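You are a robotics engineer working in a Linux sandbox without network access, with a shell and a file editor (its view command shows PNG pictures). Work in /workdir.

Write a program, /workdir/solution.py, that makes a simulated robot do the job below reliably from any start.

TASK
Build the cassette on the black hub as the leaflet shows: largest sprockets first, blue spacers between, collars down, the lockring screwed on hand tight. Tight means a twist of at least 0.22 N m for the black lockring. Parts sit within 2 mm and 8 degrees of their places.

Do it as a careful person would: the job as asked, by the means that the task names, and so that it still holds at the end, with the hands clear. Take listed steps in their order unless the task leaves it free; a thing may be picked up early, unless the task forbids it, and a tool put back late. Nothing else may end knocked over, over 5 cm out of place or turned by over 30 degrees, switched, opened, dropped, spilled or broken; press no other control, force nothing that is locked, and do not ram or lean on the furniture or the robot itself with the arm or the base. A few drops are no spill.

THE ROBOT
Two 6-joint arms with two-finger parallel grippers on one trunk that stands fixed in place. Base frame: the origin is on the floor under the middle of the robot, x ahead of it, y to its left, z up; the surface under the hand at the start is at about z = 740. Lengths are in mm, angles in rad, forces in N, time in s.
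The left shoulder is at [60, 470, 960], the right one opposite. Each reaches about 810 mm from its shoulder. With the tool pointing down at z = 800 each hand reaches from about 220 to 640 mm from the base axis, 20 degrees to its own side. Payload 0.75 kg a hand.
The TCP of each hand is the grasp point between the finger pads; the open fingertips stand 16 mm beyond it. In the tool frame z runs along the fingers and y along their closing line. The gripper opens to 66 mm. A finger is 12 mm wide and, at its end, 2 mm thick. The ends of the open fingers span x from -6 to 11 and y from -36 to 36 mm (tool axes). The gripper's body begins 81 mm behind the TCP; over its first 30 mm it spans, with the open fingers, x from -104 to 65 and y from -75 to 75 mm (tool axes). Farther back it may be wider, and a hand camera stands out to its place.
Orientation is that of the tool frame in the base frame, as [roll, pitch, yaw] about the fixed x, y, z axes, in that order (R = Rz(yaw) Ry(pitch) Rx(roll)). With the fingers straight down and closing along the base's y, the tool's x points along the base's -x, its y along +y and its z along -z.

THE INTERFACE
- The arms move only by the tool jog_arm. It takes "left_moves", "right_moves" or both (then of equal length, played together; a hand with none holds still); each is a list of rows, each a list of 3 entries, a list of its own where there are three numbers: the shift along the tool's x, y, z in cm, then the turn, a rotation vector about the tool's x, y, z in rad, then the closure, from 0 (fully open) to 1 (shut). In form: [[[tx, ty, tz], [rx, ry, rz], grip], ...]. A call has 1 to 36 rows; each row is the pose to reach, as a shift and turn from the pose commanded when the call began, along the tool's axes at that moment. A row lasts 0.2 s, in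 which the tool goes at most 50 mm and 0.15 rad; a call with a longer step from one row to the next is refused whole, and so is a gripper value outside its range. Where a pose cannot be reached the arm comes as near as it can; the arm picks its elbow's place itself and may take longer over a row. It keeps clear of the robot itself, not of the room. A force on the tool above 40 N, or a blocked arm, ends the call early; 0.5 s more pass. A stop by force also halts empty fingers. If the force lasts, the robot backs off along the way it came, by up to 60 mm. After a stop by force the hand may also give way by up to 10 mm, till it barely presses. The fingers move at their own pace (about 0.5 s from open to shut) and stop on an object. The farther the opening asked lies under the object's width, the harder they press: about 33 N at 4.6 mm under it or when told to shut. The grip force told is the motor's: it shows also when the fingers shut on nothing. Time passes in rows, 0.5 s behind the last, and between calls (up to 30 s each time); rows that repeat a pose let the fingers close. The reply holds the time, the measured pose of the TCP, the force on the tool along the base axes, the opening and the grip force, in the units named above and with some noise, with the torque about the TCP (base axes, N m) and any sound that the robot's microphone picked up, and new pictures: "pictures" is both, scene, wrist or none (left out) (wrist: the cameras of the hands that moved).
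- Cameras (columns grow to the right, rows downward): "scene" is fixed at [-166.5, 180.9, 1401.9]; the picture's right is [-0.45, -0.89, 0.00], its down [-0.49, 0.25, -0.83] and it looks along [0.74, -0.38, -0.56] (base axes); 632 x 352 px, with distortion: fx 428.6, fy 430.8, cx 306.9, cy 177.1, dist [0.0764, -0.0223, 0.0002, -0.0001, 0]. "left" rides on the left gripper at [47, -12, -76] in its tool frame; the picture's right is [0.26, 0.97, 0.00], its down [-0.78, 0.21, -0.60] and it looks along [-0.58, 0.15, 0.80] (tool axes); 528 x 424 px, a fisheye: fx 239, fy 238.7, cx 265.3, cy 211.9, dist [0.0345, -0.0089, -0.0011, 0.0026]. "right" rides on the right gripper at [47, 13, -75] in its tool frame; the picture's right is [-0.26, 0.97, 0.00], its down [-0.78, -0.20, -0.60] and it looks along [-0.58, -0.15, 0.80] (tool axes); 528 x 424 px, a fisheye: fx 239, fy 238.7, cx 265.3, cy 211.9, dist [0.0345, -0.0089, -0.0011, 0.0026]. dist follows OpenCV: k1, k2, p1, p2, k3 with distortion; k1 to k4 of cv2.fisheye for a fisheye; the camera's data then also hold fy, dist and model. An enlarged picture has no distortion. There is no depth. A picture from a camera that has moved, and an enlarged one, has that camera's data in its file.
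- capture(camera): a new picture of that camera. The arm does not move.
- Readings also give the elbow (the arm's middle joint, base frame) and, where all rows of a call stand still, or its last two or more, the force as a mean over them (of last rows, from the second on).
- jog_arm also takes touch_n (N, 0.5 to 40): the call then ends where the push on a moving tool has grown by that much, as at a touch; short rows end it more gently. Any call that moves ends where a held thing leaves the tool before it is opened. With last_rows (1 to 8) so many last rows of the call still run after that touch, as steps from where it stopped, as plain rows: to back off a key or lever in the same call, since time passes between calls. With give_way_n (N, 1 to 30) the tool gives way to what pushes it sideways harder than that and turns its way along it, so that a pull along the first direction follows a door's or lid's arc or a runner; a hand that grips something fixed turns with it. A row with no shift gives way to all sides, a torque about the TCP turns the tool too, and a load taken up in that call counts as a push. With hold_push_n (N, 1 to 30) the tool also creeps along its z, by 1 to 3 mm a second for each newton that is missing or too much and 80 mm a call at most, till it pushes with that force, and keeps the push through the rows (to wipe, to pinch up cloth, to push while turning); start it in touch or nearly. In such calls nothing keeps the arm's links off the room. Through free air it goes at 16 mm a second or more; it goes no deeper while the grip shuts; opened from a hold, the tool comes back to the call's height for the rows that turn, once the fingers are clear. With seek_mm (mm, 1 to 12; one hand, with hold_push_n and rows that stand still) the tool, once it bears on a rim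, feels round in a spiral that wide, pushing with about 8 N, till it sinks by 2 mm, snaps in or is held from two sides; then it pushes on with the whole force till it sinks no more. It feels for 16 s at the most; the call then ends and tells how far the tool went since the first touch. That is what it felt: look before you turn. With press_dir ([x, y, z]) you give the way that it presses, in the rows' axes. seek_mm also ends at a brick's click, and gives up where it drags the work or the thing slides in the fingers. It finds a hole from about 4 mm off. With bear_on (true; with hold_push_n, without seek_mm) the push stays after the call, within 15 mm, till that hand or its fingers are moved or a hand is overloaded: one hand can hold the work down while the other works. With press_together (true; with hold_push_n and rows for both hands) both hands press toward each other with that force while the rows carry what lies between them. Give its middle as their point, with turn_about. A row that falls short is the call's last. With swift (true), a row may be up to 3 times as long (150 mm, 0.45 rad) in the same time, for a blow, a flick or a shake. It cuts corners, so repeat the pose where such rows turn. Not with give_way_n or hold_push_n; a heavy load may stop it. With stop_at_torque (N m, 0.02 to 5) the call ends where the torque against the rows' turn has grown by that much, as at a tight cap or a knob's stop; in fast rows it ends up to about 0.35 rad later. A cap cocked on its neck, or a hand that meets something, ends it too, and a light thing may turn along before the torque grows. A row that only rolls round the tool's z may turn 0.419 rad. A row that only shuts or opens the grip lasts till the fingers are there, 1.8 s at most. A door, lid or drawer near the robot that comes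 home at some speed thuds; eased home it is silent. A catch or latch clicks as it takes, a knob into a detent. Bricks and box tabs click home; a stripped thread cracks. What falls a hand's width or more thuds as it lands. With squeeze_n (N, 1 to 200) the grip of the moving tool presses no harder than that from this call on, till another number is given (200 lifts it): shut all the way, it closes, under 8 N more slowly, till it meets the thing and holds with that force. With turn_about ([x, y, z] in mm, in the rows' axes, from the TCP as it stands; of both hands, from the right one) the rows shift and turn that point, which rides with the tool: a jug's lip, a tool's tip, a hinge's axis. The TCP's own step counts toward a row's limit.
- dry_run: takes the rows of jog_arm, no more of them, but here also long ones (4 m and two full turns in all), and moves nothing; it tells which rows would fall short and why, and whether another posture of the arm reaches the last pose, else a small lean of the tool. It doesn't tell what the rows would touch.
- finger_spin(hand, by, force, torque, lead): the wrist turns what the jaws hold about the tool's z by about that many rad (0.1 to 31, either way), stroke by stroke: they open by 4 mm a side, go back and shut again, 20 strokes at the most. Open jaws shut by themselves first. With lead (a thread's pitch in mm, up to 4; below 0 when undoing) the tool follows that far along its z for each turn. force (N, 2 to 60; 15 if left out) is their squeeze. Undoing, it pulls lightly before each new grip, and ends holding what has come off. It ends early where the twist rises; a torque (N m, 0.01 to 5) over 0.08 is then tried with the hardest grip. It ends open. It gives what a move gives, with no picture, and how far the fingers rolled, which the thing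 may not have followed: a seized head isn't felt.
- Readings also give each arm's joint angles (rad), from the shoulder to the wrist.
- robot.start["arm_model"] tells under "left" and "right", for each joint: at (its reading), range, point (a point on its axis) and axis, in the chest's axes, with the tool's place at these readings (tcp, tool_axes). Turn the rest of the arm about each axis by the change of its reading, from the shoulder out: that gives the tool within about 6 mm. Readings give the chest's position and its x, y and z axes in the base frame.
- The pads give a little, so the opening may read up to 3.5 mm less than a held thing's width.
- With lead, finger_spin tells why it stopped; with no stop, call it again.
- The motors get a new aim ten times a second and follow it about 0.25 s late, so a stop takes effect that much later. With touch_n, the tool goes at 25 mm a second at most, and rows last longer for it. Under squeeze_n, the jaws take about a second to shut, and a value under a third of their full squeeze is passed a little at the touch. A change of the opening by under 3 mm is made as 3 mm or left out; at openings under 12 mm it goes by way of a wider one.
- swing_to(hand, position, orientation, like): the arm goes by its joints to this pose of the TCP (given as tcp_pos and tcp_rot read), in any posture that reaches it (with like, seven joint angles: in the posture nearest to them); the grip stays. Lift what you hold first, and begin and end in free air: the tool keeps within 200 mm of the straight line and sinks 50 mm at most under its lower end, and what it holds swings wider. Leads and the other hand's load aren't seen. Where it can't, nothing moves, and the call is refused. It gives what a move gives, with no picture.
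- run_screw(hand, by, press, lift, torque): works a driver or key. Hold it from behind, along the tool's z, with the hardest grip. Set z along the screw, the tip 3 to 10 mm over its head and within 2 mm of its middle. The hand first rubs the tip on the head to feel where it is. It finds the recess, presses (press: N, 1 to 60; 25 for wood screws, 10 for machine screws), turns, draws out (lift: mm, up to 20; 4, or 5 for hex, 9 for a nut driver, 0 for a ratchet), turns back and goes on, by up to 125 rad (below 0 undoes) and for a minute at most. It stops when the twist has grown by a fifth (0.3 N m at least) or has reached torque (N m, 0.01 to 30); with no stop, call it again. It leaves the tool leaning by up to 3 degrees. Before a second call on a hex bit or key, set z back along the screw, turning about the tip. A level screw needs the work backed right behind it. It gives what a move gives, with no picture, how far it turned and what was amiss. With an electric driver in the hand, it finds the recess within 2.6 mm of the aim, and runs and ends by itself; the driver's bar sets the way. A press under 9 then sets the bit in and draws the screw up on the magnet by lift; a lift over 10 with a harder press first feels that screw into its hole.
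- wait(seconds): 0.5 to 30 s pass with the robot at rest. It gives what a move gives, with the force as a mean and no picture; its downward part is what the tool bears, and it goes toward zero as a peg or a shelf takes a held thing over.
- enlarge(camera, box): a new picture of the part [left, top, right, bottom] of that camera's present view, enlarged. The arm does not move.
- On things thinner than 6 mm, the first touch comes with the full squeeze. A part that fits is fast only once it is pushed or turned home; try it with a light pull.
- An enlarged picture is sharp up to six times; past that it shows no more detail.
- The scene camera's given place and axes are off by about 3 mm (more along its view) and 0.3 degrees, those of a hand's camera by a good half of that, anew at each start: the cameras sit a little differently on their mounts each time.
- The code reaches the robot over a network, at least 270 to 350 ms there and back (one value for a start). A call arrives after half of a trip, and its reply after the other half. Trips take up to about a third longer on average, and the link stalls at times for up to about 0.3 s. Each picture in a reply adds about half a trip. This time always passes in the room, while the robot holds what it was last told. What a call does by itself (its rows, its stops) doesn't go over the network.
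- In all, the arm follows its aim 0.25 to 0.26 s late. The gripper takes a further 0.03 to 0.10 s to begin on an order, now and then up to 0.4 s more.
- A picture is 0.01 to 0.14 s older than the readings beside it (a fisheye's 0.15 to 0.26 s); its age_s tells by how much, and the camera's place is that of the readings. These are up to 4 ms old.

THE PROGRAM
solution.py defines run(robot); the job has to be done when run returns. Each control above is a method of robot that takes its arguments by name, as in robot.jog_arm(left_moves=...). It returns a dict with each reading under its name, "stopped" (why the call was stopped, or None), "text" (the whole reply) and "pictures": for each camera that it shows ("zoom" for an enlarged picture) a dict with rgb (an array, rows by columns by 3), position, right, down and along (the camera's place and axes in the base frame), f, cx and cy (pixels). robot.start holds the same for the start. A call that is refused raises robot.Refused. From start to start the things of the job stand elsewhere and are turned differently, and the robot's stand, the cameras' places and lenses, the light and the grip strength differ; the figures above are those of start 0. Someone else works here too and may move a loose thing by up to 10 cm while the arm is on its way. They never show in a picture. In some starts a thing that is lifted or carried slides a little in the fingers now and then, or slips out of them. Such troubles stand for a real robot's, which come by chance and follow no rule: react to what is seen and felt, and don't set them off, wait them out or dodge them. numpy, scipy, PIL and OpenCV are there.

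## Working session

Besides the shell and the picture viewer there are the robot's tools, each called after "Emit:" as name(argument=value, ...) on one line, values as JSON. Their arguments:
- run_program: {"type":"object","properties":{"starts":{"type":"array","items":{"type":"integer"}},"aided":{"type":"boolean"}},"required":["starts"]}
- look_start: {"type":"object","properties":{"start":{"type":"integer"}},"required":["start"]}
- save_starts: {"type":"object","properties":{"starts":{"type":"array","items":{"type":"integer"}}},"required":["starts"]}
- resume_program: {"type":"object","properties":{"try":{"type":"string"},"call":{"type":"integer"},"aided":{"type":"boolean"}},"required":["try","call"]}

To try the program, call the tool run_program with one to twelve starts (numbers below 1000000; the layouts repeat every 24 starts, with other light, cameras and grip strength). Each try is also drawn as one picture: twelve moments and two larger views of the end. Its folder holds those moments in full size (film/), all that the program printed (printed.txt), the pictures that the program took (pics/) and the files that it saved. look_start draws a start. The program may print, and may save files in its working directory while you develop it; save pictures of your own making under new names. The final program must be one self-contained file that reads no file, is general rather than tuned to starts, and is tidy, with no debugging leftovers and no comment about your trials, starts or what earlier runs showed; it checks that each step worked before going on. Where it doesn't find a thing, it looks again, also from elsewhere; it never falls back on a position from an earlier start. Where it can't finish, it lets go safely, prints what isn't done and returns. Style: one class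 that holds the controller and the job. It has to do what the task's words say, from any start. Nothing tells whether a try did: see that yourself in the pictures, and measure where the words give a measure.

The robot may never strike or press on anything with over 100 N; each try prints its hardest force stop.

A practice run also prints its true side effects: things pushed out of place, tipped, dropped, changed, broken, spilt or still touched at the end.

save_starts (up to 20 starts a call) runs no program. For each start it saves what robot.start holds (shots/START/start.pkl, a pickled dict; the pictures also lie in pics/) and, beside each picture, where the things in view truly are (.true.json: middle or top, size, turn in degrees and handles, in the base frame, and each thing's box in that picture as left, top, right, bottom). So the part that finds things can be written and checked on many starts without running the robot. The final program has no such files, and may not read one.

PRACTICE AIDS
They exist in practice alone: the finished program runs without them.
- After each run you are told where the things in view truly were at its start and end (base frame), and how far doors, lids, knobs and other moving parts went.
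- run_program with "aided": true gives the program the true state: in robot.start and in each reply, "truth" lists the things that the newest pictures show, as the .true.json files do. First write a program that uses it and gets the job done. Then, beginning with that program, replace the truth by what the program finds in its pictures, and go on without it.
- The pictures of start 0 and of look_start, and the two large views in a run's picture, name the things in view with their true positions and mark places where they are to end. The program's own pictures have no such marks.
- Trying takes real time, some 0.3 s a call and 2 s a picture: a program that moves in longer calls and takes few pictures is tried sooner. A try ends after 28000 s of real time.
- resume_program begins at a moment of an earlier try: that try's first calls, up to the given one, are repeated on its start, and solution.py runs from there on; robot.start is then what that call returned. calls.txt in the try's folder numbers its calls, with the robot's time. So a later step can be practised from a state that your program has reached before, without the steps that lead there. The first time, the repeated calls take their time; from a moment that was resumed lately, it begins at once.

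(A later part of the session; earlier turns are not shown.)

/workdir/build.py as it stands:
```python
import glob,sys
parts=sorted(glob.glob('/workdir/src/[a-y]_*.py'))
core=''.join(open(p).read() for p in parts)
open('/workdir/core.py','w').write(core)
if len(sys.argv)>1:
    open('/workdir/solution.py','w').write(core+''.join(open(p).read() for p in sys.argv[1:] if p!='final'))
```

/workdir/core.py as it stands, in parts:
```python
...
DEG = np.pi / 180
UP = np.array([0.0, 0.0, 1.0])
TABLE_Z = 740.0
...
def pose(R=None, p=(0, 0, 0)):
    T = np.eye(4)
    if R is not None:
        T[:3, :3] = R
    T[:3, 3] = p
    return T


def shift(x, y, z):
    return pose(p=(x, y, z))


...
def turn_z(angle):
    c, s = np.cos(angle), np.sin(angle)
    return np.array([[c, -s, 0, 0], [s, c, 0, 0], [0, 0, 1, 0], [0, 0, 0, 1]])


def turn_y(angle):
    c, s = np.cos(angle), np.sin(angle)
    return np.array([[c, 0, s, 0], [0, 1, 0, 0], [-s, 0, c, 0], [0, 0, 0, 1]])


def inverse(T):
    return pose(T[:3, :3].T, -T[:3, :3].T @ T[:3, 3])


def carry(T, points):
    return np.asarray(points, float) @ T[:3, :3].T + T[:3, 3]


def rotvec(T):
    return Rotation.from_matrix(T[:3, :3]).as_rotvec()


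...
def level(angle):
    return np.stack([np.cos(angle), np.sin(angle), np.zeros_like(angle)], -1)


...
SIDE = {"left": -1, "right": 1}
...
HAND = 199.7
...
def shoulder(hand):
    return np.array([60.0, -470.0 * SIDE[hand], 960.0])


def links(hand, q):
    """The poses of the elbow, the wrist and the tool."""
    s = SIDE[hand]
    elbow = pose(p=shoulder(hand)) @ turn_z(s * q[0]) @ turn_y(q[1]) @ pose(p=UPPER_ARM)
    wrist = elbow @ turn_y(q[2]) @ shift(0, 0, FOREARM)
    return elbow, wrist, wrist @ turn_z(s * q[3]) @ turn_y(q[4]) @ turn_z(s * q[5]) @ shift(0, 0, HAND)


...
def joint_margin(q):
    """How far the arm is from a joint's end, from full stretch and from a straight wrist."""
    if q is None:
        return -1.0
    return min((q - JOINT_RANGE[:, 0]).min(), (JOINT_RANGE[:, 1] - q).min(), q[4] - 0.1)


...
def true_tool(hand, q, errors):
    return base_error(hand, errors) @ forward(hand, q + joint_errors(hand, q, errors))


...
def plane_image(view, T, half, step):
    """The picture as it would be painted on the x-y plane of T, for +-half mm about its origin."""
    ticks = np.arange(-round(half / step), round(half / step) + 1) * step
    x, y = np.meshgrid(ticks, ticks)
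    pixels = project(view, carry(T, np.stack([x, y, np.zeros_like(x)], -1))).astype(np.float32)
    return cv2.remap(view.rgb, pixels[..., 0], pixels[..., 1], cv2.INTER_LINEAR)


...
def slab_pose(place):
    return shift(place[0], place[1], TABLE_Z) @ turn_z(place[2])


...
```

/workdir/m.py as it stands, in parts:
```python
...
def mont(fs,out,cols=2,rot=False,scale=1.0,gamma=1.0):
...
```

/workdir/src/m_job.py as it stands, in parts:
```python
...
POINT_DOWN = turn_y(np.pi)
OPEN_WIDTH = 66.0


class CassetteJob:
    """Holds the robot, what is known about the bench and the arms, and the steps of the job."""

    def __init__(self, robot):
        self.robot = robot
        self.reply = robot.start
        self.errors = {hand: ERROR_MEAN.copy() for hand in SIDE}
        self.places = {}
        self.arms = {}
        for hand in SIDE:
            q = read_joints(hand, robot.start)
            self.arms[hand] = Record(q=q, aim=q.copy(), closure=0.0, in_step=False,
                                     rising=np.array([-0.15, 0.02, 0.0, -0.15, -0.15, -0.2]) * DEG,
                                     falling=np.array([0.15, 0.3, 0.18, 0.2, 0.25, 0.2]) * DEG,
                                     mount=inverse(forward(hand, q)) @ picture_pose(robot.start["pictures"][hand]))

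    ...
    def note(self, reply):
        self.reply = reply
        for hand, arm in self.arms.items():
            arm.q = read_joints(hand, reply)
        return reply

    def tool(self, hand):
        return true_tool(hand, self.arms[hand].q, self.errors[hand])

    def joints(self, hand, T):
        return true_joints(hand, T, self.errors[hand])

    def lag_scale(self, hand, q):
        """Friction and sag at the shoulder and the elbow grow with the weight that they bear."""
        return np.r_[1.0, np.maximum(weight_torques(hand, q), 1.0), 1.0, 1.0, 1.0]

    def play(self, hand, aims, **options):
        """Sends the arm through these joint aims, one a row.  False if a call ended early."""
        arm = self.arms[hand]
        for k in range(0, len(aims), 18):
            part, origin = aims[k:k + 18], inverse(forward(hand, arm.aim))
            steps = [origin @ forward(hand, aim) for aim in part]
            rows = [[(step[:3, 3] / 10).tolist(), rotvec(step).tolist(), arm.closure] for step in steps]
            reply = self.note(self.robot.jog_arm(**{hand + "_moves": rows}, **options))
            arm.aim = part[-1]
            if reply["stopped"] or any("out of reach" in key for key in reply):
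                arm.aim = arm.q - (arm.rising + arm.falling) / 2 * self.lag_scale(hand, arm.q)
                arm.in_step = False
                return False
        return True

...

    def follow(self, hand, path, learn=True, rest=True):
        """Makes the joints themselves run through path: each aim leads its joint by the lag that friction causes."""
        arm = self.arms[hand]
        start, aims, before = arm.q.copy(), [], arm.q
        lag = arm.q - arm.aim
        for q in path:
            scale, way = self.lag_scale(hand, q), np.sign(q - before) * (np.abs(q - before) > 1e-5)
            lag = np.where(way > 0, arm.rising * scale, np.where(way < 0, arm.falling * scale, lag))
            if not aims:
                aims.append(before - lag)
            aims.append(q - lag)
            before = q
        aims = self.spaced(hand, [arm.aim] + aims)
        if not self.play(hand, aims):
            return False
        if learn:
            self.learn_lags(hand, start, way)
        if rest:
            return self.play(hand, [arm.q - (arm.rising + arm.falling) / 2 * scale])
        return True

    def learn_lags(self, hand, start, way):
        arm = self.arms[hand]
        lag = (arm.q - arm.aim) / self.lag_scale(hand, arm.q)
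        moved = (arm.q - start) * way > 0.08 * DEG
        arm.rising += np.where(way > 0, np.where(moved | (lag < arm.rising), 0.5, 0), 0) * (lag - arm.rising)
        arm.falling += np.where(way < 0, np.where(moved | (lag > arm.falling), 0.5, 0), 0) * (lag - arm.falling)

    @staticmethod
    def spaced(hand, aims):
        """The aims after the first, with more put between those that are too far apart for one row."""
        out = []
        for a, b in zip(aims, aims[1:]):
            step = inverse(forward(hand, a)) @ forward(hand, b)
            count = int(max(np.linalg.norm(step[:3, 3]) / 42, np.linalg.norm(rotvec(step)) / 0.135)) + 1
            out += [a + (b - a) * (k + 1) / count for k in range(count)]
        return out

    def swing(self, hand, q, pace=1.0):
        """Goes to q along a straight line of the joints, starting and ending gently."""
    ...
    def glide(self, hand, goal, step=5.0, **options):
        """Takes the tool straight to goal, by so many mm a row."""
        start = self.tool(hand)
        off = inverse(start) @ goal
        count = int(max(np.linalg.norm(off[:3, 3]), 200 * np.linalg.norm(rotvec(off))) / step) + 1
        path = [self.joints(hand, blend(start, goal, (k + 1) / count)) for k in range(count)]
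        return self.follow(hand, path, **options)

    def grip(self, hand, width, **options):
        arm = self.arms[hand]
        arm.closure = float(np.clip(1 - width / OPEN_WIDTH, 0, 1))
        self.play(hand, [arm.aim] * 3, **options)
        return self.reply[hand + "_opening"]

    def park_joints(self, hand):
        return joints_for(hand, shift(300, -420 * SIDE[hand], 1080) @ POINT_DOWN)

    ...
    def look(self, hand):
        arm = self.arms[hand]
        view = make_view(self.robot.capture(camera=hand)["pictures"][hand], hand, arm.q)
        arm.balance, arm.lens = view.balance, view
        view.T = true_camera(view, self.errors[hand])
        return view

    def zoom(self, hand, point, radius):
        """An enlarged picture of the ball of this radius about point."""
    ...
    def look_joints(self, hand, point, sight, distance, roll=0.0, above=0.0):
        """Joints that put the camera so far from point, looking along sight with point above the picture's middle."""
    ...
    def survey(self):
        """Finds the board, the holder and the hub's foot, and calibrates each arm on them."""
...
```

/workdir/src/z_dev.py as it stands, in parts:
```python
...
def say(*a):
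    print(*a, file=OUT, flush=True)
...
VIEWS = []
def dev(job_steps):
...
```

View /workdir/v/m.png

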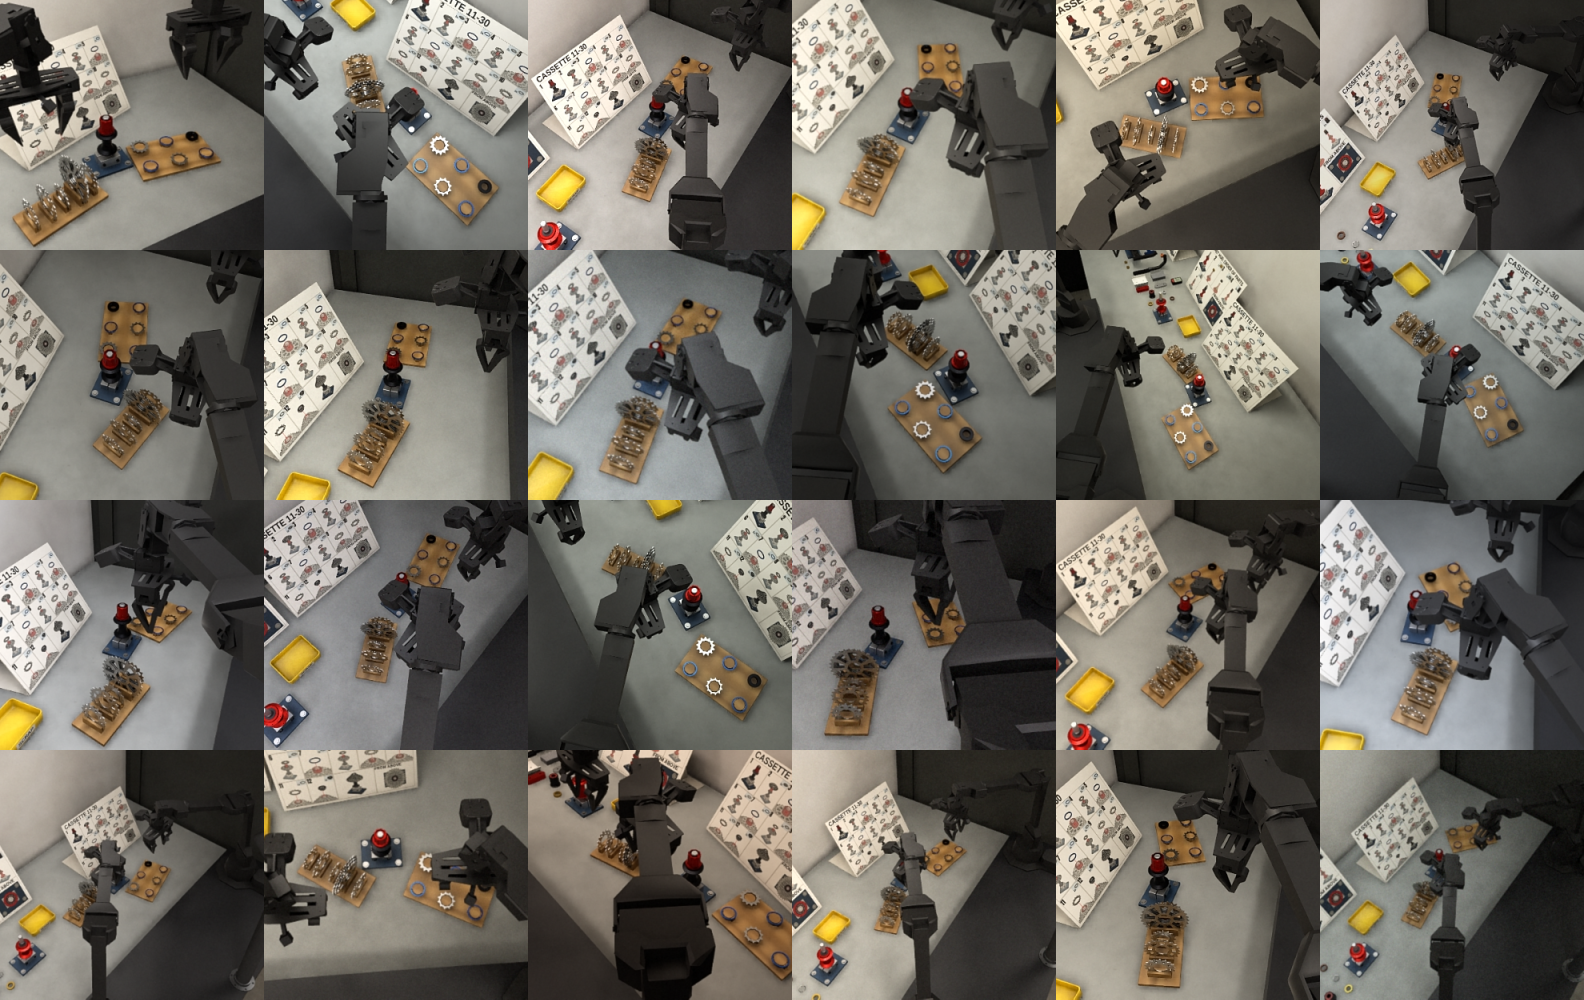

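```bash
cd /workdir && cat > lib.py <<'E'
import pickle, numpy as np, cv2, m
from core import *
np.set_printoptions(linewidth=200, suppress=True, precision=2)
def load(run):
    D = pickle.load(open(f'/workdir/runs/{run}/log.pkl', 'rb'))
    for k, d in enumerate(D['views']):
        d['rgb'] = d['rgb'].astype(np.float32) / d['balance']; D['views'][k] = Record(**d)
    return Record(**D)
def bgr(rgb, gain=0.55, gamma=0.8):
    return np.ascontiguousarray((255 * np.clip(rgb * gain, 0, 1) ** gamma).astype('u1')[..., ::-1])
def grid(im, half, step, every=10):
    for v in np.arange(-(half // every) * every, half + 1, every):
        p = int(round((v + half) / step)); c = (0, 255, 0) if v == 0 else (0, 200, 200) if v % (5 * every) == 0 else (90, 90, 0)
        o = im.copy(); cv2.line(o, (p, 0), (p, im.shape[0]), c, 1); cv2.line(o, (0, p), (im.shape[1], p), c, 1); im = cv2.addWeighted(o, 0.5, im, 0.5, 0)
    return im
def dots(im, px, c=(0, 255, 0), s=1.0, r=1):
    for p in px:
        if np.all(np.abs(p) < 5000): cv2.circle(im, tuple(int(round(v)) for v in ((p + 0.5) * s - 0.5) * 16), int(r * 16), c, -1, cv2.LINE_AA, 4)
    return im
E
python3 - <<'E'
from lib import *
D=load('010_start0')
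V={v.call:v for v in D.views}
print(sorted(V))
ims=[]
XZ=pose(np.array([[1,0,0],[0,0,-1],[0,1,0.]])); YZ=pose(np.array([[0,0,1],[1,0,0],[0,1,0.]]))
for c,P,cen,half,step in ((81,XZ,-80,130,0.4),(73,YZ,-80,130,0.4),(100,XZ,-20,45.5,0.14),(92,YZ,-20,45.5,0.14)):
    v=V[c]; T=v.tools['right']@shift(0,0,cen)@P
    print(c, carry(inverse(v.tools['right']),v.T[:3,3]))
    ims.append(grid(bgr(plane_image(v,T,half,step),1.0,0.6),half,step))
m.mont(ims,'v/m.png',2)
E
```

```text
[7, 10, 14, 18, 22, 25, 32, 36, 40, 44, 47, 57, 58, 59, 64, 65, 66, 72, 73, 74, 79, 80, 81, 82, 89, 90, 91, 94, 95, 96, 100, 101, 102, 105, 106, 107, 113, 114]
81 [   1.24  287.97 -104.48]
73 [ 289.56   -2.32 -109.06]
100 [  0.77 537.84  99.94]Traceback (most recent call last):
  File "<stdin>", line 8, in <module>
KeyError: 92
```

View /workdir/v/m.png

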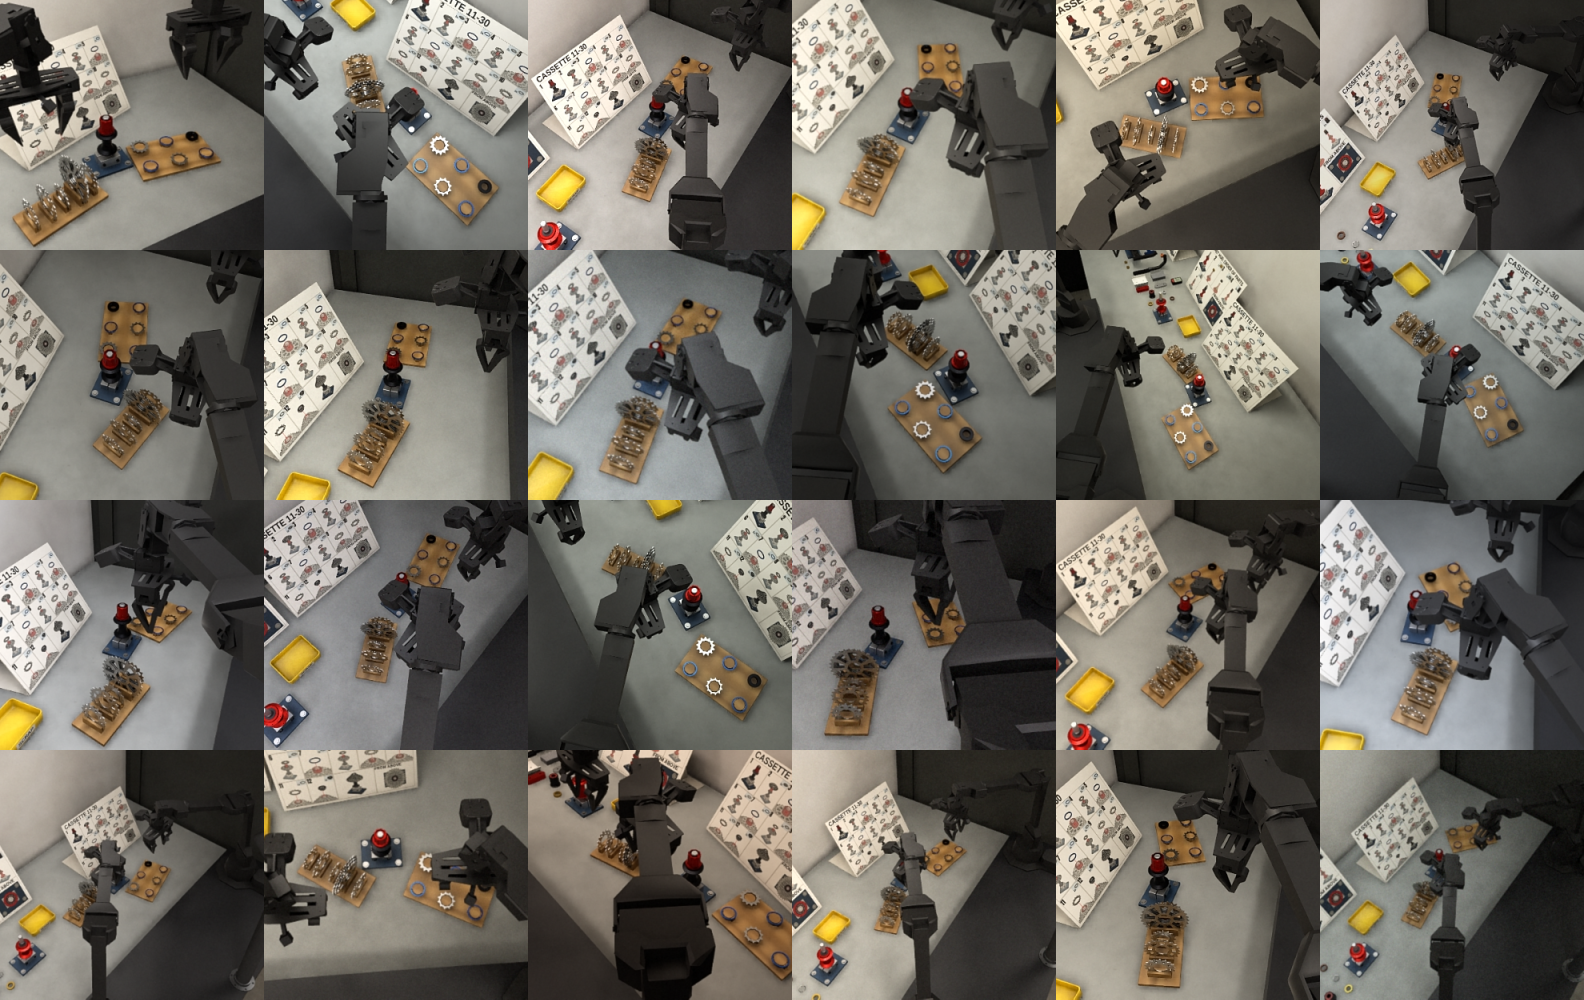

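```bash
cd /workdir && python3 - <<'E'
from lib import *
D=load('010_start0')
V={v.call:v for v in D.views}
ims=[]
XZ=pose(np.array([[1,0,0],[0,0,-1],[0,1,0.]])); YZ=pose(np.array([[0,0,1],[1,0,0],[0,1,0.]]))
for c,P,cen,half,step in ((80,XZ,-80,150,0.5),(58,YZ,-80,150,0.5),(81,XZ,-20,45,0.15),(74,YZ,-20,45,0.15)):
    v=V[c]; T=v.tools['right']@shift(0,0,cen)@P
    ims.append(grid(bgr(plane_image(v,T,half,step),1.0,0.6),half,step))
m.mont(ims,'v/m.png',2)
E
```

```text
(no output)
```

View /workdir/v/m.png

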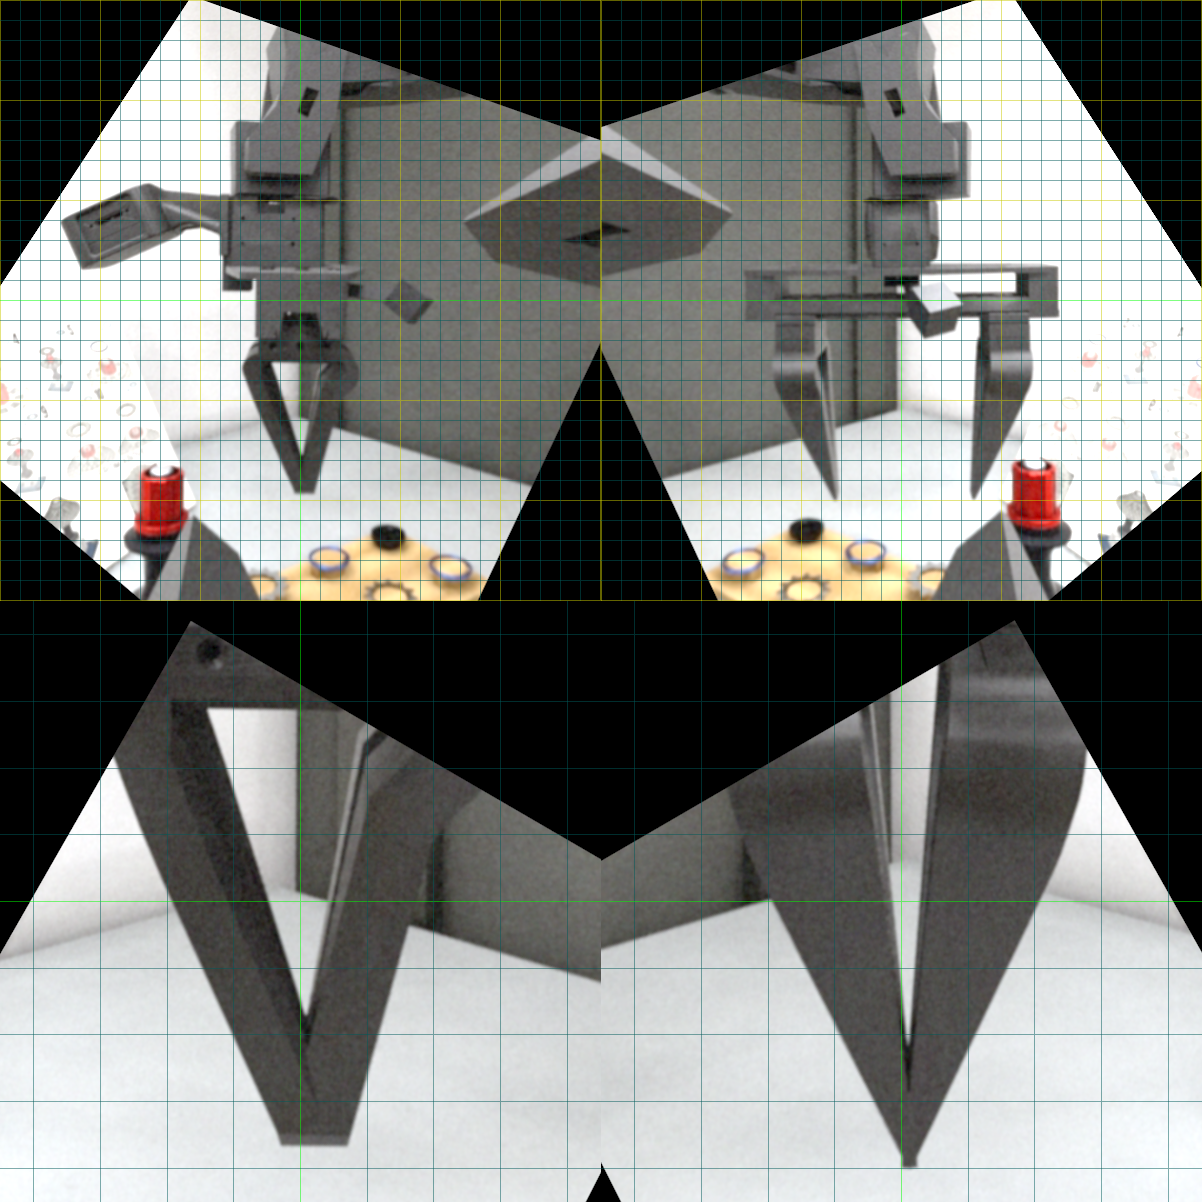

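```bash
cd /workdir && cat > src/e_parts.py <<'E'


# ---------------------------------------------------------------- the parts, in the leaflet's order

def tip_radius(teeth):
    return 6.35 / np.sin(np.pi / teeth) + 1.4


def standing(name, teeth, height, slot, grip):
    """A sprocket in the holder; slot is the place of its middle along the holder, grip the fingertips' radius."""
    radius = tip_radius(teeth)
    return Record(name=name, kind="sprocket", teeth=teeth, radius=radius, height=height, grip=grip, hand="left",
                  slab="holder", home=shift(slot, 0, 9.0 + radius) @ turn_y(np.pi / 2))


def lying(name, kind, teeth, radius, height, peg, level):
    return Record(name=name, kind=kind, teeth=teeth, radius=radius, height=height, hand="right",
                  slab="board", home=shift(peg[0], peg[1], level))


def cassette_parts():
    """Each part's frame lies in its middle, with z toward the lockring."""
    return [standing("sprocket cluster", 30, 10.0, 41, 26),
            lying("first spacer", "spacer", 0, 20.75, 2.6, (-85, -42), 23.3),
            standing("21-tooth sprocket", 21, 1.8, -40, 24),
            lying("second spacer", "spacer", 0, 20.75, 2.6, (0, 42), 23.3),
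            standing("19-tooth sprocket", 19, 1.8, 80, 24),
            lying("third spacer", "spacer", 0, 20.75, 2.6, (85, -42), 23.3),
            standing("17-tooth sprocket", 17, 1.8, -80, 23),
            standing("15-tooth sprocket", 15, 4.2, 0, 23),
            lying("13-tooth sprocket", "sprocket", 13, tip_radius(13), 4.2, (-85, 42), 24.0),
            lying("11-tooth sprocket", "sprocket", 11, tip_radius(11), 4.2, (0, -42), 24.0),
            lying("lockring", "lockring", 0, 19.5, 14.0, (85, 42), 17.0)]


# ---------------------------------------------------------------- room to move

HAND_BALLS = np.array([[0, y, -85, 22] for y in (-58, -29, 0, 29, 58)]
                      + [[54, 0, -80, 25], [-60, 0, -122, 24], [-95, 0, -117, 30]]
                      + [[-3, 0, z, 38] for z in (-120, -160, -200)], float)


def arm_balls(hand, q, errors, opening):
    """Balls (x, y, z, radius) that cover the forearm, the gripper and the fingers."""
    T = true_tool(hand, q, errors)
    elbow, wrist = links(hand, q)[0][:3, 3], carry(T, (0, 0, -HAND))
    fingers = [[x, side * (opening / 2 + y), z, r] for side in (-1, 1)
               for x, y, z, r in ((2, 1, 11, 6), (0, 6, -8, 13), (0, 14, -40, 26))]
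    balls = np.vstack([HAND_BALLS, fingers])
    forearm = [[*(elbow + share * (wrist - elbow)), 38] for share in np.linspace(0, 0.85, 6)]
    return np.vstack([np.c_[carry(T, balls[:, :3]), balls[:, 3]], forearm])


def part_balls(part, T):
    rim = carry(T, (part.radius - 6) * level(np.linspace(0, 2 * np.pi, 20, endpoint=False)))
    return np.c_[rim, np.full(len(rim), max(6, part.height / 2 + 2))]


def clearance(balls, others):
    """The least gap between these balls and the others, the bench and the zone where the leaflet leans."""
    x, y, z, r = balls.T
    gaps = np.linalg.norm(balls[:, None, :3] - others[:, :3], axis=-1) - others[:, 3] - r[:, None]
    leaflet = np.maximum.reduce([0.9 * (600 - x) + 0.42 * (z - TABLE_Z), z - 1010, -300 - y]) - r
    return min(gaps.min(), (z - r).min() - TABLE_Z - 10, leaflet.min())
E
python3 - <<'E'
s=open('/workdir/src/m_job.py').read()
a=s.index("    def follow(self"); b=s.index("    @staticmethod\n    def spaced")
s=s[:a]+'''    def follow(self, hand, path, rest=True):
        """Makes the joints themselves run through path: each aim leads its joint by the lag that friction causes."""
        arm = self.arms[hand]
        aims, before, way = [], arm.q, np.zeros(6)
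        for q in path:
            way = np.where(np.abs(q - before) > 2e-4, np.sign(q - before), way)
            lead = (way * FRICTION - SAG) * self.lag_scale(hand, q) - arm.offset
            aims += [q + lead] if aims else [before + lead, q + lead]
            before = q
        if rest:
            aims += [aims[-1], self.resting_aim(hand, path[-1])]
        return self.play(hand, self.spaced(hand, [arm.aim] + aims))

    def resting_aim(self, hand, q):
        return q - SAG * self.lag_scale(hand, q) - self.arms[hand].offset

    def pause(self, seconds):
        return self.note(self.robot.wait(seconds=seconds))

'''+s[b:]
s=s.replace('''                                     rising=np.array([-0.15, 0.02, 0.0, -0.15, -0.15, -0.2]) * DEG,
                                     falling=np.array([0.15, 0.3, 0.18, 0.2, 0.25, 0.2]) * DEG,
''','''                                     offset=np.zeros(6), load=None,
''')
s=s.replace("arm.aim = arm.q - (arm.rising + arm.falling) / 2 * self.lag_scale(hand, arm.q)","arm.aim = self.resting_aim(hand, arm.q)")
s=s.replace("OPEN_WIDTH = 66.0\n","""OPEN_WIDTH = 66.0
# How far each joint hangs from its aim at rest, and how far it trails while it moves.
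SAG = np.array([0.0, 0.175, 0.11, 0.0, 0.0, 0.0]) * DEG
FRICTION = np.array([0.15, 0.15, 0.09, 0.2, 0.25, 0.2]) * DEG
""")
s=s.replace("        self.places = {}\n","        self.places = {}\n        self.parts = cassette_parts()\n        self.hub = None\n        self.random = np.random.default_rng(0)\n        for part in self.parts:\n            part.state = 'home'\n")
s=s.replace('''    def park_joints(self, hand):''','''    def obstacles(self, hand):
        """Balls that cover the hub, the parts and the other arm."""
        other = "left" if hand == "right" else "right"
        balls = [self.body(other, self.arms[other].q)]
        if self.hub is not None:
            balls.append([[*carry(self.hub, (0, 0, -z)), r] for z, r in ((10, 20), (40, 30), (75, 30), (115, 45))])
        for part in self.parts:
            if part.state == "home" and part.slab in self.places:
                balls.append(part_balls(part, slab_pose(self.places[part.slab]) @ part.home))
            elif part.state == "fitted":
                balls.append(part_balls(part, part.pose))
        return np.vstack(balls)

    def body(self, hand, q):
        arm = self.arms[hand]
        balls = arm_balls(hand, q, self.errors[hand], self.reply[hand + "_opening"])
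        if arm.load is None:
            return balls
        return np.vstack([balls, part_balls(arm.load, true_tool(hand, q, self.errors[hand]) @ arm.load.held)])

    def travel(self, hand, goal):
        """Swings the arm to the joints goal, by way of a detour if the straight way is not clear."""
        others, start = self.obstacles(hand), self.arms[hand].q
        ends = [clearance(self.body(hand, q), others) - 3 for q in (start, goal)]

        def shortfall(stops):
            path = [a + (b - a) * share for a, b in zip(stops, stops[1:])
                    for share in np.linspace(0, 1, 4 + int(np.abs(b - a).max() / 0.07))]
            return max(min(25, ends[0] + 60 * np.abs(q - start).max(), ends[1] + 60 * np.abs(q - goal).max())
                       - clearance(self.body(hand, q), others) for q in path)

        def raised(q, height):
            return q - np.r_[0, height / 550, 0, 0, 0, 0]

        park = self.park_joints(hand)
        routes = [[]] + [[raised(q, h) for q in via] for h in (50, 110, 200) for via in ([goal], [start], [start, goal])]
        routes += [[park], [raised(start, 80), park, raised(goal, 80)]]
        best = None
        for via in routes:
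            lack = shortfall([start] + via + [goal])
            if best is None or lack < best[0]:
                best = (lack, via)
            if lack <= 0:
                break
        self.last_route = best
        return all(self.swing(hand, q) for q in best[1] + [goal])

    def park_joints(self, hand):''')
open('/workdir/src/m_job.py','w').write(s)
E
cat > x3.py <<'E'
import time
def settle(j, hand, G, n=3, wait=3):
    for i in range(n):
        j.glide(hand, G, 4); j.pause(wait); A = j.tool(hand); a = j.arms[hand]
        e = a.q - j.joints(hand, G)
        say('  settle', hand, A[:3, 3] - G[:3, 3], rotvec(A @ inverse(G)) / DEG, e / DEG, a.offset / DEG)
        a.offset += 0.5 * e
def view_from(j, hand, P, sight, d, above=15):
    others = j.obstacles(hand)
    opts = [j.look_joints(hand, P, sight, d, roll, above * DEG) for roll in (0, 0.8, -0.8, 1.6, -1.6, 2.6, -2.6)]
    opts = [q for q in opts if q is not None and clearance(j.body(hand, q), others) > 15]
    if not opts: say('no view', hand, sight); return False
    j.travel(hand, opts[0]); say('route', j.last_route[0], len(j.last_route[1])); j.pause(0.5); return True
def steps(j):
    t0 = time.time()
    j.survey(); say(j.places, time.time() - t0, j.reply['t'])
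    j.hub = slab_pose(j.places['foot']) @ shift(0, 0, 152); P = j.hub[:3, 3]
    for hand, sight in (('right', (0, 0, -1)), ('right', (0.5, 0.6, -1)), ('right', (0.9, -0.2, -1)), ('right', (0.7, 0.7, -0.3)), ('left', (0.6, -0.7, -1)), ('left', (0.8, -0.3, -0.4))):
        if hand == 'left' and sight[0] == 0.6: j.travel('right', j.park_joints('right'))
        if view_from(j, hand, P, sight, 150): j.zoom(hand, P - 10 * UP, 36); VIEWS[-1]['tag'] = 'hub'
    j.travel('left', j.park_joints('left'))
    H = slab_pose(j.places['holder']); u = H[:3, 0]
    for n, part in enumerate(j.parts):
        T = slab_pose(j.places[part.slab]) @ part.home; C = T[:3, 3]; hand = part.hand; arm = j.arms[hand]
        if part.name in ('second spacer', 'third spacer'): continue
        say(part.name, time.time() - t0, j.reply['t'])
        if hand == 'left':
            if view_from(j, hand, C, u - 0.9 * UP, 190): j.zoom(hand, C, part.radius + 8); VIEWS[-1]['tag'] = 'side ' + part.name
            G = min((pose(np.c_[np.cross(s * u, -UP), s * u, -UP], C + (part.grip + 16) * UP) for s in (1, -1)), key=lambda G: abs(j.joints(hand, G)[5]))
            j.grip(hand, 26); up = part.radius - part.grip + 15
        else:
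            v = slab_pose(j.places['board'])[:3, 1]
            z = {'spacer': 11, 'sprocket': 12, 'lockring': 14}[part.kind]
            G = min((pose(np.c_[np.cross(s * v, -UP), s * v, -UP], C + z * UP) for s in (1, -1)), key=lambda G: abs(j.joints(hand, G)[5]))
            j.grip(hand, 66); up = 30
        j.travel(hand, j.joints(hand, shift(0, 0, up) @ G)); say('route', j.last_route[0], len(j.last_route[1]))
        settle(j, hand, shift(0, 0, up) @ G, 2)
        j.zoom(hand, C, part.radius + 8); VIEWS[-1]['tag'] = 'above ' + part.name
        settle(j, hand, G, 2)
        say('grip', j.grip(hand, 0), j.reply[hand + '_gripper_force'])
        part.held = inverse(j.tool(hand)) @ T; part.state = 'held'; arm.load = part
        j.look(hand); VIEWS[-1]['tag'] = 'gripped ' + part.name
        j.glide(hand, shift(0, 0, 60) @ G, 8); say('lifted', j.reply[hand + '_opening'], j.tool(hand)[:3, 3] - G[:3, 3])
        others = j.obstacles(hand)
        goals = [shift(0, 0, 22) @ j.hub @ turn_z(a * DEG) @ inverse(part.held) for a in range(0, 360, 10)]
        goals = [(G, j.joints(hand, G)) for G in goals]
        goals = [(G, q) for G, q in goals if joint_margin(q) > 0.15]
        G, q = max(goals, key=lambda g: min(clearance(j.body(hand, g[1])[:17], others), 30) - 5 * abs(g[1][5]) - 5 * abs(g[1][3]))
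        say('goal', q / DEG, clearance(j.body(hand, q), others))
        j.travel(hand, q); say('route', j.last_route[0], len(j.last_route[1])); settle(j, hand, G, 3)
        P = (G @ part.held)[:3, 3]
        if hand == 'left':
            j.look('left'); VIEWS[-1]['tag'] = 'own ' + part.name
            for sight in ((0, 0, -1), (0.3, 0.9, -0.6)):
                if view_from(j, 'right', P, sight, 150): j.zoom('right', P, part.radius + 8); VIEWS[-1]['tag'] = 'held ' + part.name; VIEWS[-1]['held'] = part.held
            j.travel('right', j.park_joints('right'))
        else:
            j.zoom('right', P - 8 * UP, 36); VIEWS[-1]['tag'] = 'held ' + part.name; VIEWS[-1]['held'] = part.held
            if view_from(j, 'left', P, (0.7, -0.6, -0.35), 170): j.zoom('left', P - 8 * UP, 40); VIEWS[-1]['tag'] = 'seen ' + part.name; VIEWS[-1]['held'] = part.held
            j.travel('left', j.park_joints('left'))
        j.travel(hand, j.joints(hand, shift(300, -SIDE[hand] * (300 + 15 * n), 900) @ POINT_DOWN)); j.grip(hand, 66); arm.load = None; part.state = 'gone'
        j.travel(hand, j.park_joints(hand))
run = dev(steps)
E
python3 build.py src/z_dev.py x3.py; python3 -c "import solution"
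```

```text
(no output)
```

Emit:
run_program(starts=[0])

```text
start 0: the program ran to its end; ended at 178 s after 71 calls; force stops 0; side effects: none; picture: runs/014_start0/film.png
truly, at the start (base frame, mm): sprocket cluster middle [429.0, 17.0, 812.0], turned 105.0 degrees; blue spacer middle [427.0, -197.0, 763.0], turned -98.0 degrees; twenty-one-tooth sprocket middle [405.0, 94.0, 794.0], turned 15.0 degrees; blue spacer middle [404.0, -365.0, 763.0], turned -98.0 degrees; nineteen-tooth sprocket middle [437.0, -21.0, 790.0], turned 15.0 degrees; blue spacer middle [499.0, -292.0, 763.0], turned -98.0 degrees; seventeen-tooth sprocket middle [396.0, 133.0, 786.0], turned 15.0 degrees; fifteen-tooth sprocket middle [418.0, 57.0, 782.0], turned -75.0 degrees; thirteen-tooth sprocket middle [510.0, -208.0, 764.0], turned -98.0 degrees; eleven-tooth sprocket middle [416.0, -281.0, 764.0], turned -98.0 degrees; black lockring middle [488.0, -377.0, 757.0], turned -98.0 degrees; sprocket holder middle [418.0, 56.0, 759.0], turned -75.0 degrees; peg board middle [457.0, -287.0, 752.0], turned -98.0 degrees
truly, at the end (base frame, mm): sprocket cluster middle [429.0, 17.0, 812.0], turned 105.0 degrees; blue spacer middle [427.0, -197.0, 763.0], turned -98.0 degrees; twenty-one-tooth sprocket middle [405.0, 94.0, 794.0], turned 15.0 degrees; blue spacer middle [404.0, -365.0, 763.0], turned -98.0 degrees; nineteen-tooth sprocket middle [437.0, -21.0, 790.0], turned 15.0 degrees; blue spacer middle [499.0, -292.0, 763.0], turned -98.0 degrees; seventeen-tooth sprocket middle [396.0, 133.0, 786.0], turned 15.0 degrees; fifteen-tooth sprocket middle [418.0, 57.0, 782.0], turned -75.0 degrees; thirteen-tooth sprocket middle [510.0, -208.0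, 764.0], turned -98.0 degrees; eleven-tooth sprocket middle [416.0, -281.0, 764.0], turned -98.0 degrees; black lockring middle [488.0, -377.0, 757.0], turned -98.0 degrees; sprocket holder middle [418.0, 56.0, 759.0], turned -75.0 degrees; yellow scrap tray middle [620.0, 290.0, 755.0], turned -90.0 degrees; cassette leaflet middle [743.0, -62.0, 873.0], turned -69.0 degrees; peg board middle [457.0, -287.0, 752.0], turned -98.0 degrees
Traceback (most recent call last):
  File "solution.py", line 729, in run
    job_steps(job)
    ~~~~~~~~~^^^^^
  File "solution.py", line 769, in steps
    j.travel(hand, j.joints(hand, shift(0, 0, up) @ G)); say('route', j.last_route[0], len(j.last_route[1]))
    ~~~~~~~~^^^^^^^^^^^^^^^^^^^^^^^^^^^^^^^^^^^^^^^^^^^
  File "solution.py", line 610, in travel
    ends = [clearance(self.body(hand, q), others) - 3 for q in (start, goal)]
                      ~~~~~~~~~^^^^^^^^^
  File "solution.py", line 602, in body
    balls = arm_balls(hand, q, self.errors[hand], self.reply[hand + "_opening"])
  File "solution.py", line 442, in arm_balls
    T = true_tool(hand, q, errors)
  File "solution.py", line 166, in true_tool
    return base_error(hand, errors) @ forward(hand, q + joint_errors(hand, q, errors))
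                                                        ~~~~~~~~~~~~^^^^^^^^^^^^^^^^^
  File "solution.py", line 158, in joint_errors
    return errors[:6] + np.r_[0, errors[6:8] * weight_torques(hand, q), 0, 0, 0]
                                               ~~~~~~~~~~~~~~^^^^^^^^^
  File "solution.py", line 151, in weight_torques
    elbow, wrist, tool = links(hand, q)
                         ~~~~~^^^^^^^^^
  File "solution.py", line 118, in links
    elbow = pose(p=shoulder(hand)) @ turn_z(s * q[0]) @ turn_y(q[1]) @ pose(p=UPPER_ARM)
                                                ~^^^
TypeError: 'NoneType' object is not subscriptable
```

```bash
cd /workdir; cat runs/014_start0/dev.txt
```

```text
{'board': array([ 469.617, -285.062,   -1.71 ]), 'holder': array([432.472,  57.836,  -1.315]), 'foot': array([ 523.256, -104.252,   -1.574])} 63.52424144744873 98.0
route -20.418776935888246 0
route -14.808830606380951 0
route -10.702943211058134 1
route -4.474537997332476 2
route -16.715184434226146 0
route -15.126774809026927 1
sprocket cluster 105.12674450874329 167.8
route -3.000000000000032 0
```

```bash
cd /workdir && cat > lay.py <<'E'
import json, glob, numpy as np
def layout(k):
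    out = {}
    for f in sorted(glob.glob(f'/workdir/shots/{k}/pics/*.true.json')):
        for t in json.load(open(f))['things']: out.setdefault(t['name'], t)
    return out
E
python3 - <<'E'
from lib import *
from lay import *
P=cassette_parts()
for k in range(24):
    L=layout(k)
    pl={n:np.r_[L[m]['centre'][:2],L[m]['yaw']*DEG] for n,m in (('holder','sprocket holder'),('board','peg board')) if m in L}
    if len(pl)<2: print(k,'missing',list(pl)); continue
    d=[np.linalg.norm(((slab_pose(pl[p.slab])@p.home)[:3,3]-shoulder(p.hand))[:2]) for p in P]
    lf=L.get('cassette leaflet')
    print(k,[int(x) for x,p in zip(d,P) if p.hand=='left'],[int(x) for x,p in zip(d,P) if p.hand=='right'],pl['holder'][:2],int(pl['holder'][2]/DEG),pl['board'][:2],int(pl['board'][2]/DEG),lf and (lf['centre'],lf['yaw'],lf['size']), [L[n]['yaw']-round(pl['holder'][2]/DEG) for n in L if 'sprocket' in n and L[n]['tilt']>45])
E
```

```text
0 [584, 511, 620, 476, 547] [457, 473, 359, 520, 402, 436] [418.  56.] -75 [ 457. -287.] -98 None [180.0, 90.0, 90.0, 90.0, 0.0]
1 [592, 567, 608, 558, 578] [418, 467, 372, 494, 386, 456] [460.  52.] -118 [ 465. -334.] -86 None [180.0, 90.0, 90.0, 90.0, 0.0]
2 missing ['holder']
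3 missing ['holder']
4 [609, 584, 624, 575, 595] [457, 444, 324, 506, 387, 390] [411. -11.] -126 [ 431. -285.] -111 ([750.0, -102.0, 873.0], -82.0, [420.0, 193.0, 265.0]) [180.0, 90.0, 90.0, 90.0, 0.0]
5 missing ['holder']
6 missing ['holder']
7 missing ['holder']
8 missing ['holder']
9 [592, 519, 628, 484, 555] [445, 473, 364, 514, 398, 445] [461.  86.] -69 [ 392. -188.] -76 None [180.0, 90.0, 90.0, 90.0, 0.0]
10 missing []
11 [603, 541, 634, 512, 571] [486, 496, 380, 547, 428, 455] [483.  86.] -82 [ 494. -312.] -106 None [180.0, 90.0, 90.0, 90.0, 0.0]
12 [532, 487, 556, 469, 508] [449, 455, 339, 508, 388, 414] [431. 122.] -100 [ 445. -298.] -103 None [180.0, 90.0, 90.0, 90.0, 0.0]
13 [580, 502, 618, 464, 540] [462, 533, 452, 544, 449, 535] [446.  91.] -59 [ 527. -317.] -75 None [180.0, 90.0, 90.0, 90.0, 0.0]
14 [562, 482, 601, 443, 521] [404, 491, 430, 488, 408, 510] [422.  94.] -55 [ 489. -333.] -64 None [180.0, 90.0, 90.0, 90.0, 0.0]
15 [627, 554, 662, 519, 590] [327, 414, 357, 411, 332, 435] [495.  71.] -69 [ 397. -309.] -55 None [181.0, 90.0, 90.0, 90.0, 87.0]
16 missing ['holder']
17 [573, 530, 596, 513, 550] [396, 477, 408, 480, 393, 489] [452.  83.] -103 [ 428. -237.] -54 None [180.0, 90.0, 90.0, 90.0, 0.0]
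18 [623, 563, 653, 536, 592] [419, 454, 350, 490, 377, 432] [518.  94.] -82 [ 395. -224.] -76 None [180.0, 90.0, 90.0, 90.0, 0.0]
19 [602, 580, 616, 574, 590] [426, 398, 279, 466, 350, 338] [452.  29.] -123 [ 390. -296.] -117 None [180.0, 90.0, 90.0, 90.0, 0.0]
20 [560, 492, 594, 459, 525] [516, 557, 453, 590, 478, 536] [452. 120.] -74 [ 557. -325.] -94 None [180.0, 90.0, 90.0, 90.0, 0.0]
21 [583, 512, 619, 477, 547] [415, 435, 324, 480, 363, 404] [452.  88.] -72 [ 435. -334.] -100 None [180.0, 90.0, 90.0, 90.0, 0.0]
22 [594, 522, 629, 488, 557] [432, 530, 480, 516, 449, 557] [436.  58.] -76 [ 536. -355.] -60 None [180.0, 90.0, 90.0, 90.0, 0.0]
23 [585, 520, 617, 490, 551] [500, 480, 361, 546, 428, 422] [463.  93.] -80 [ 500. -361.] -127 None [180.0, 90.0, 90.0, 90.0, 0.0]
```

```bash
cd /workdir && python3 - <<'E'
s=open('x3.py').read()
s=s.replace('''            G = min((pose(np.c_[np.cross(s * u, -UP), s * u, -UP], C + (part.grip + 16) * UP) for s in (1, -1)), key=lambda G: abs(j.joints(hand, G)[5]))''','''            zt = -UP * np.cos(0.6) + np.sin(0.6) * H[:3, 1]
            G = min((pose(np.c_[np.cross(s * u, zt), s * u, zt], C - (part.grip + 16) * zt) for s in (1, -1)), key=lambda G: abs(j.joints(hand, G)[5]))''')
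s=s.replace("shift(0, 0, up) @ G","G @ shift(0, 0, -up)")
s=s.replace("j.glide(hand, shift(0, 0, 60) @ G, 8)","j.glide(hand, shift(0, 0, 45) @ G, 8)")
s=s.replace("    for hand, sight in (('right', (0, 0, -1)), ('right', (0.5, 0.6, -1)), ('right', (0.9, -0.2, -1)), ('right', (0.7, 0.7, -0.3)), ('left', (0.6, -0.7, -1)), ('left', (0.8, -0.3, -0.4))):","    for hand, sight in ():")
open('x3.py','w').write(s)
E
python3 build.py src/z_dev.py x3.py; python3 -c "import solution"
```

```text
(no output)
```

Emit:
run_program(starts=[0])

```text
start 0: the program ran to its end; ended at 250 s after 95 calls; force stops 0; side effects: cs spacer0 is still touched; picture: runs/015_start0/film.png
truly, at the start (base frame, mm): sprocket cluster middle [429.0, 17.0, 812.0], turned 105.0 degrees; blue spacer middle [427.0, -197.0, 763.0], turned -98.0 degrees; twenty-one-tooth sprocket middle [405.0, 94.0, 794.0], turned 15.0 degrees; blue spacer middle [404.0, -365.0, 763.0], turned -98.0 degrees; nineteen-tooth sprocket middle [437.0, -21.0, 790.0], turned 15.0 degrees; blue spacer middle [499.0, -292.0, 763.0], turned -98.0 degrees; seventeen-tooth sprocket middle [396.0, 133.0, 786.0], turned 15.0 degrees; fifteen-tooth sprocket middle [418.0, 57.0, 782.0], turned -75.0 degrees; thirteen-tooth sprocket middle [510.0, -208.0, 764.0], turned -98.0 degrees; eleven-tooth sprocket middle [416.0, -281.0, 764.0], turned -98.0 degrees; black lockring middle [488.0, -377.0, 757.0], turned -98.0 degrees; sprocket holder middle [418.0, 56.0, 759.0], turned -75.0 degrees; peg board middle [457.0, -287.0, 752.0], turned -98.0 degrees
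truly, at the end (base frame, mm): sprocket cluster middle [290.0, 382.0, 745.0], turned -56.0 degrees; blue spacer middle [427.0, -197.0, 808.0], turned -98.0 degrees; twenty-one-tooth sprocket middle [405.0, 96.0, 794.0], turned 15.0 degrees; blue spacer middle [404.0, -365.0, 763.0], turned -98.0 degrees; nineteen-tooth sprocket middle [436.0, -20.0, 790.0], turned 15.0 degrees; blue spacer middle [499.0, -292.0, 763.0], turned -98.0 degrees; seventeen-tooth sprocket middle [395.0, 134.0, 786.0], turned 15.0 degrees; fifteen-tooth sprocket middle [418.0, 58.0, 782.0], turned -145.0 degrees; thirteen-tooth sprocket middle [510.0, -208.0, 764.0], turned -98.0 degrees; eleven-tooth sprocket middle [416.0, -281.0, 764.0], turned -98.0 degrees; black lockring middle [488.0, -377.0, 757.0], turned -98.0 degrees; peg board middle [457.0, -287.0, 752.0], turned -98.0 degrees; sprocket holder middle [417.0, 58.0, 759.0], turned -75.0 degrees; cassette leaflet middle [743.0, -62.0, 873.0], turned -69.0 degrees; new ratchet ring middle [470.0, 550.0, 744.0], turned -90.0 degrees; black freehub body middle [500.0, 615.0, 760.0], turned -90.0 degrees
Traceback (most recent call last):
  File "solution.py", line 729, in run
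    job_steps(job)
    ~~~~~~~~~^^^^^
  File "solution.py", line 782, in steps
    G, q = max(goals, key=lambda g: min(clearance(j.body(hand, g[1])[:17], others), 30) - 5 * abs(g[1][5]) - 5 * abs(g[1][3]))
           ~~~^^^^^^^^^^^^^^^^^^^^^^^^^^^^^^^^^^^^^^^^^^^^^^^^^^^^^^^^^^^^^^^^^^^^^^^^^^^^^^^^^^^^^^^^^^^^^^^^^^^^^^^^^^^^^^^^
ValueError: max() iterable argument is empty
```

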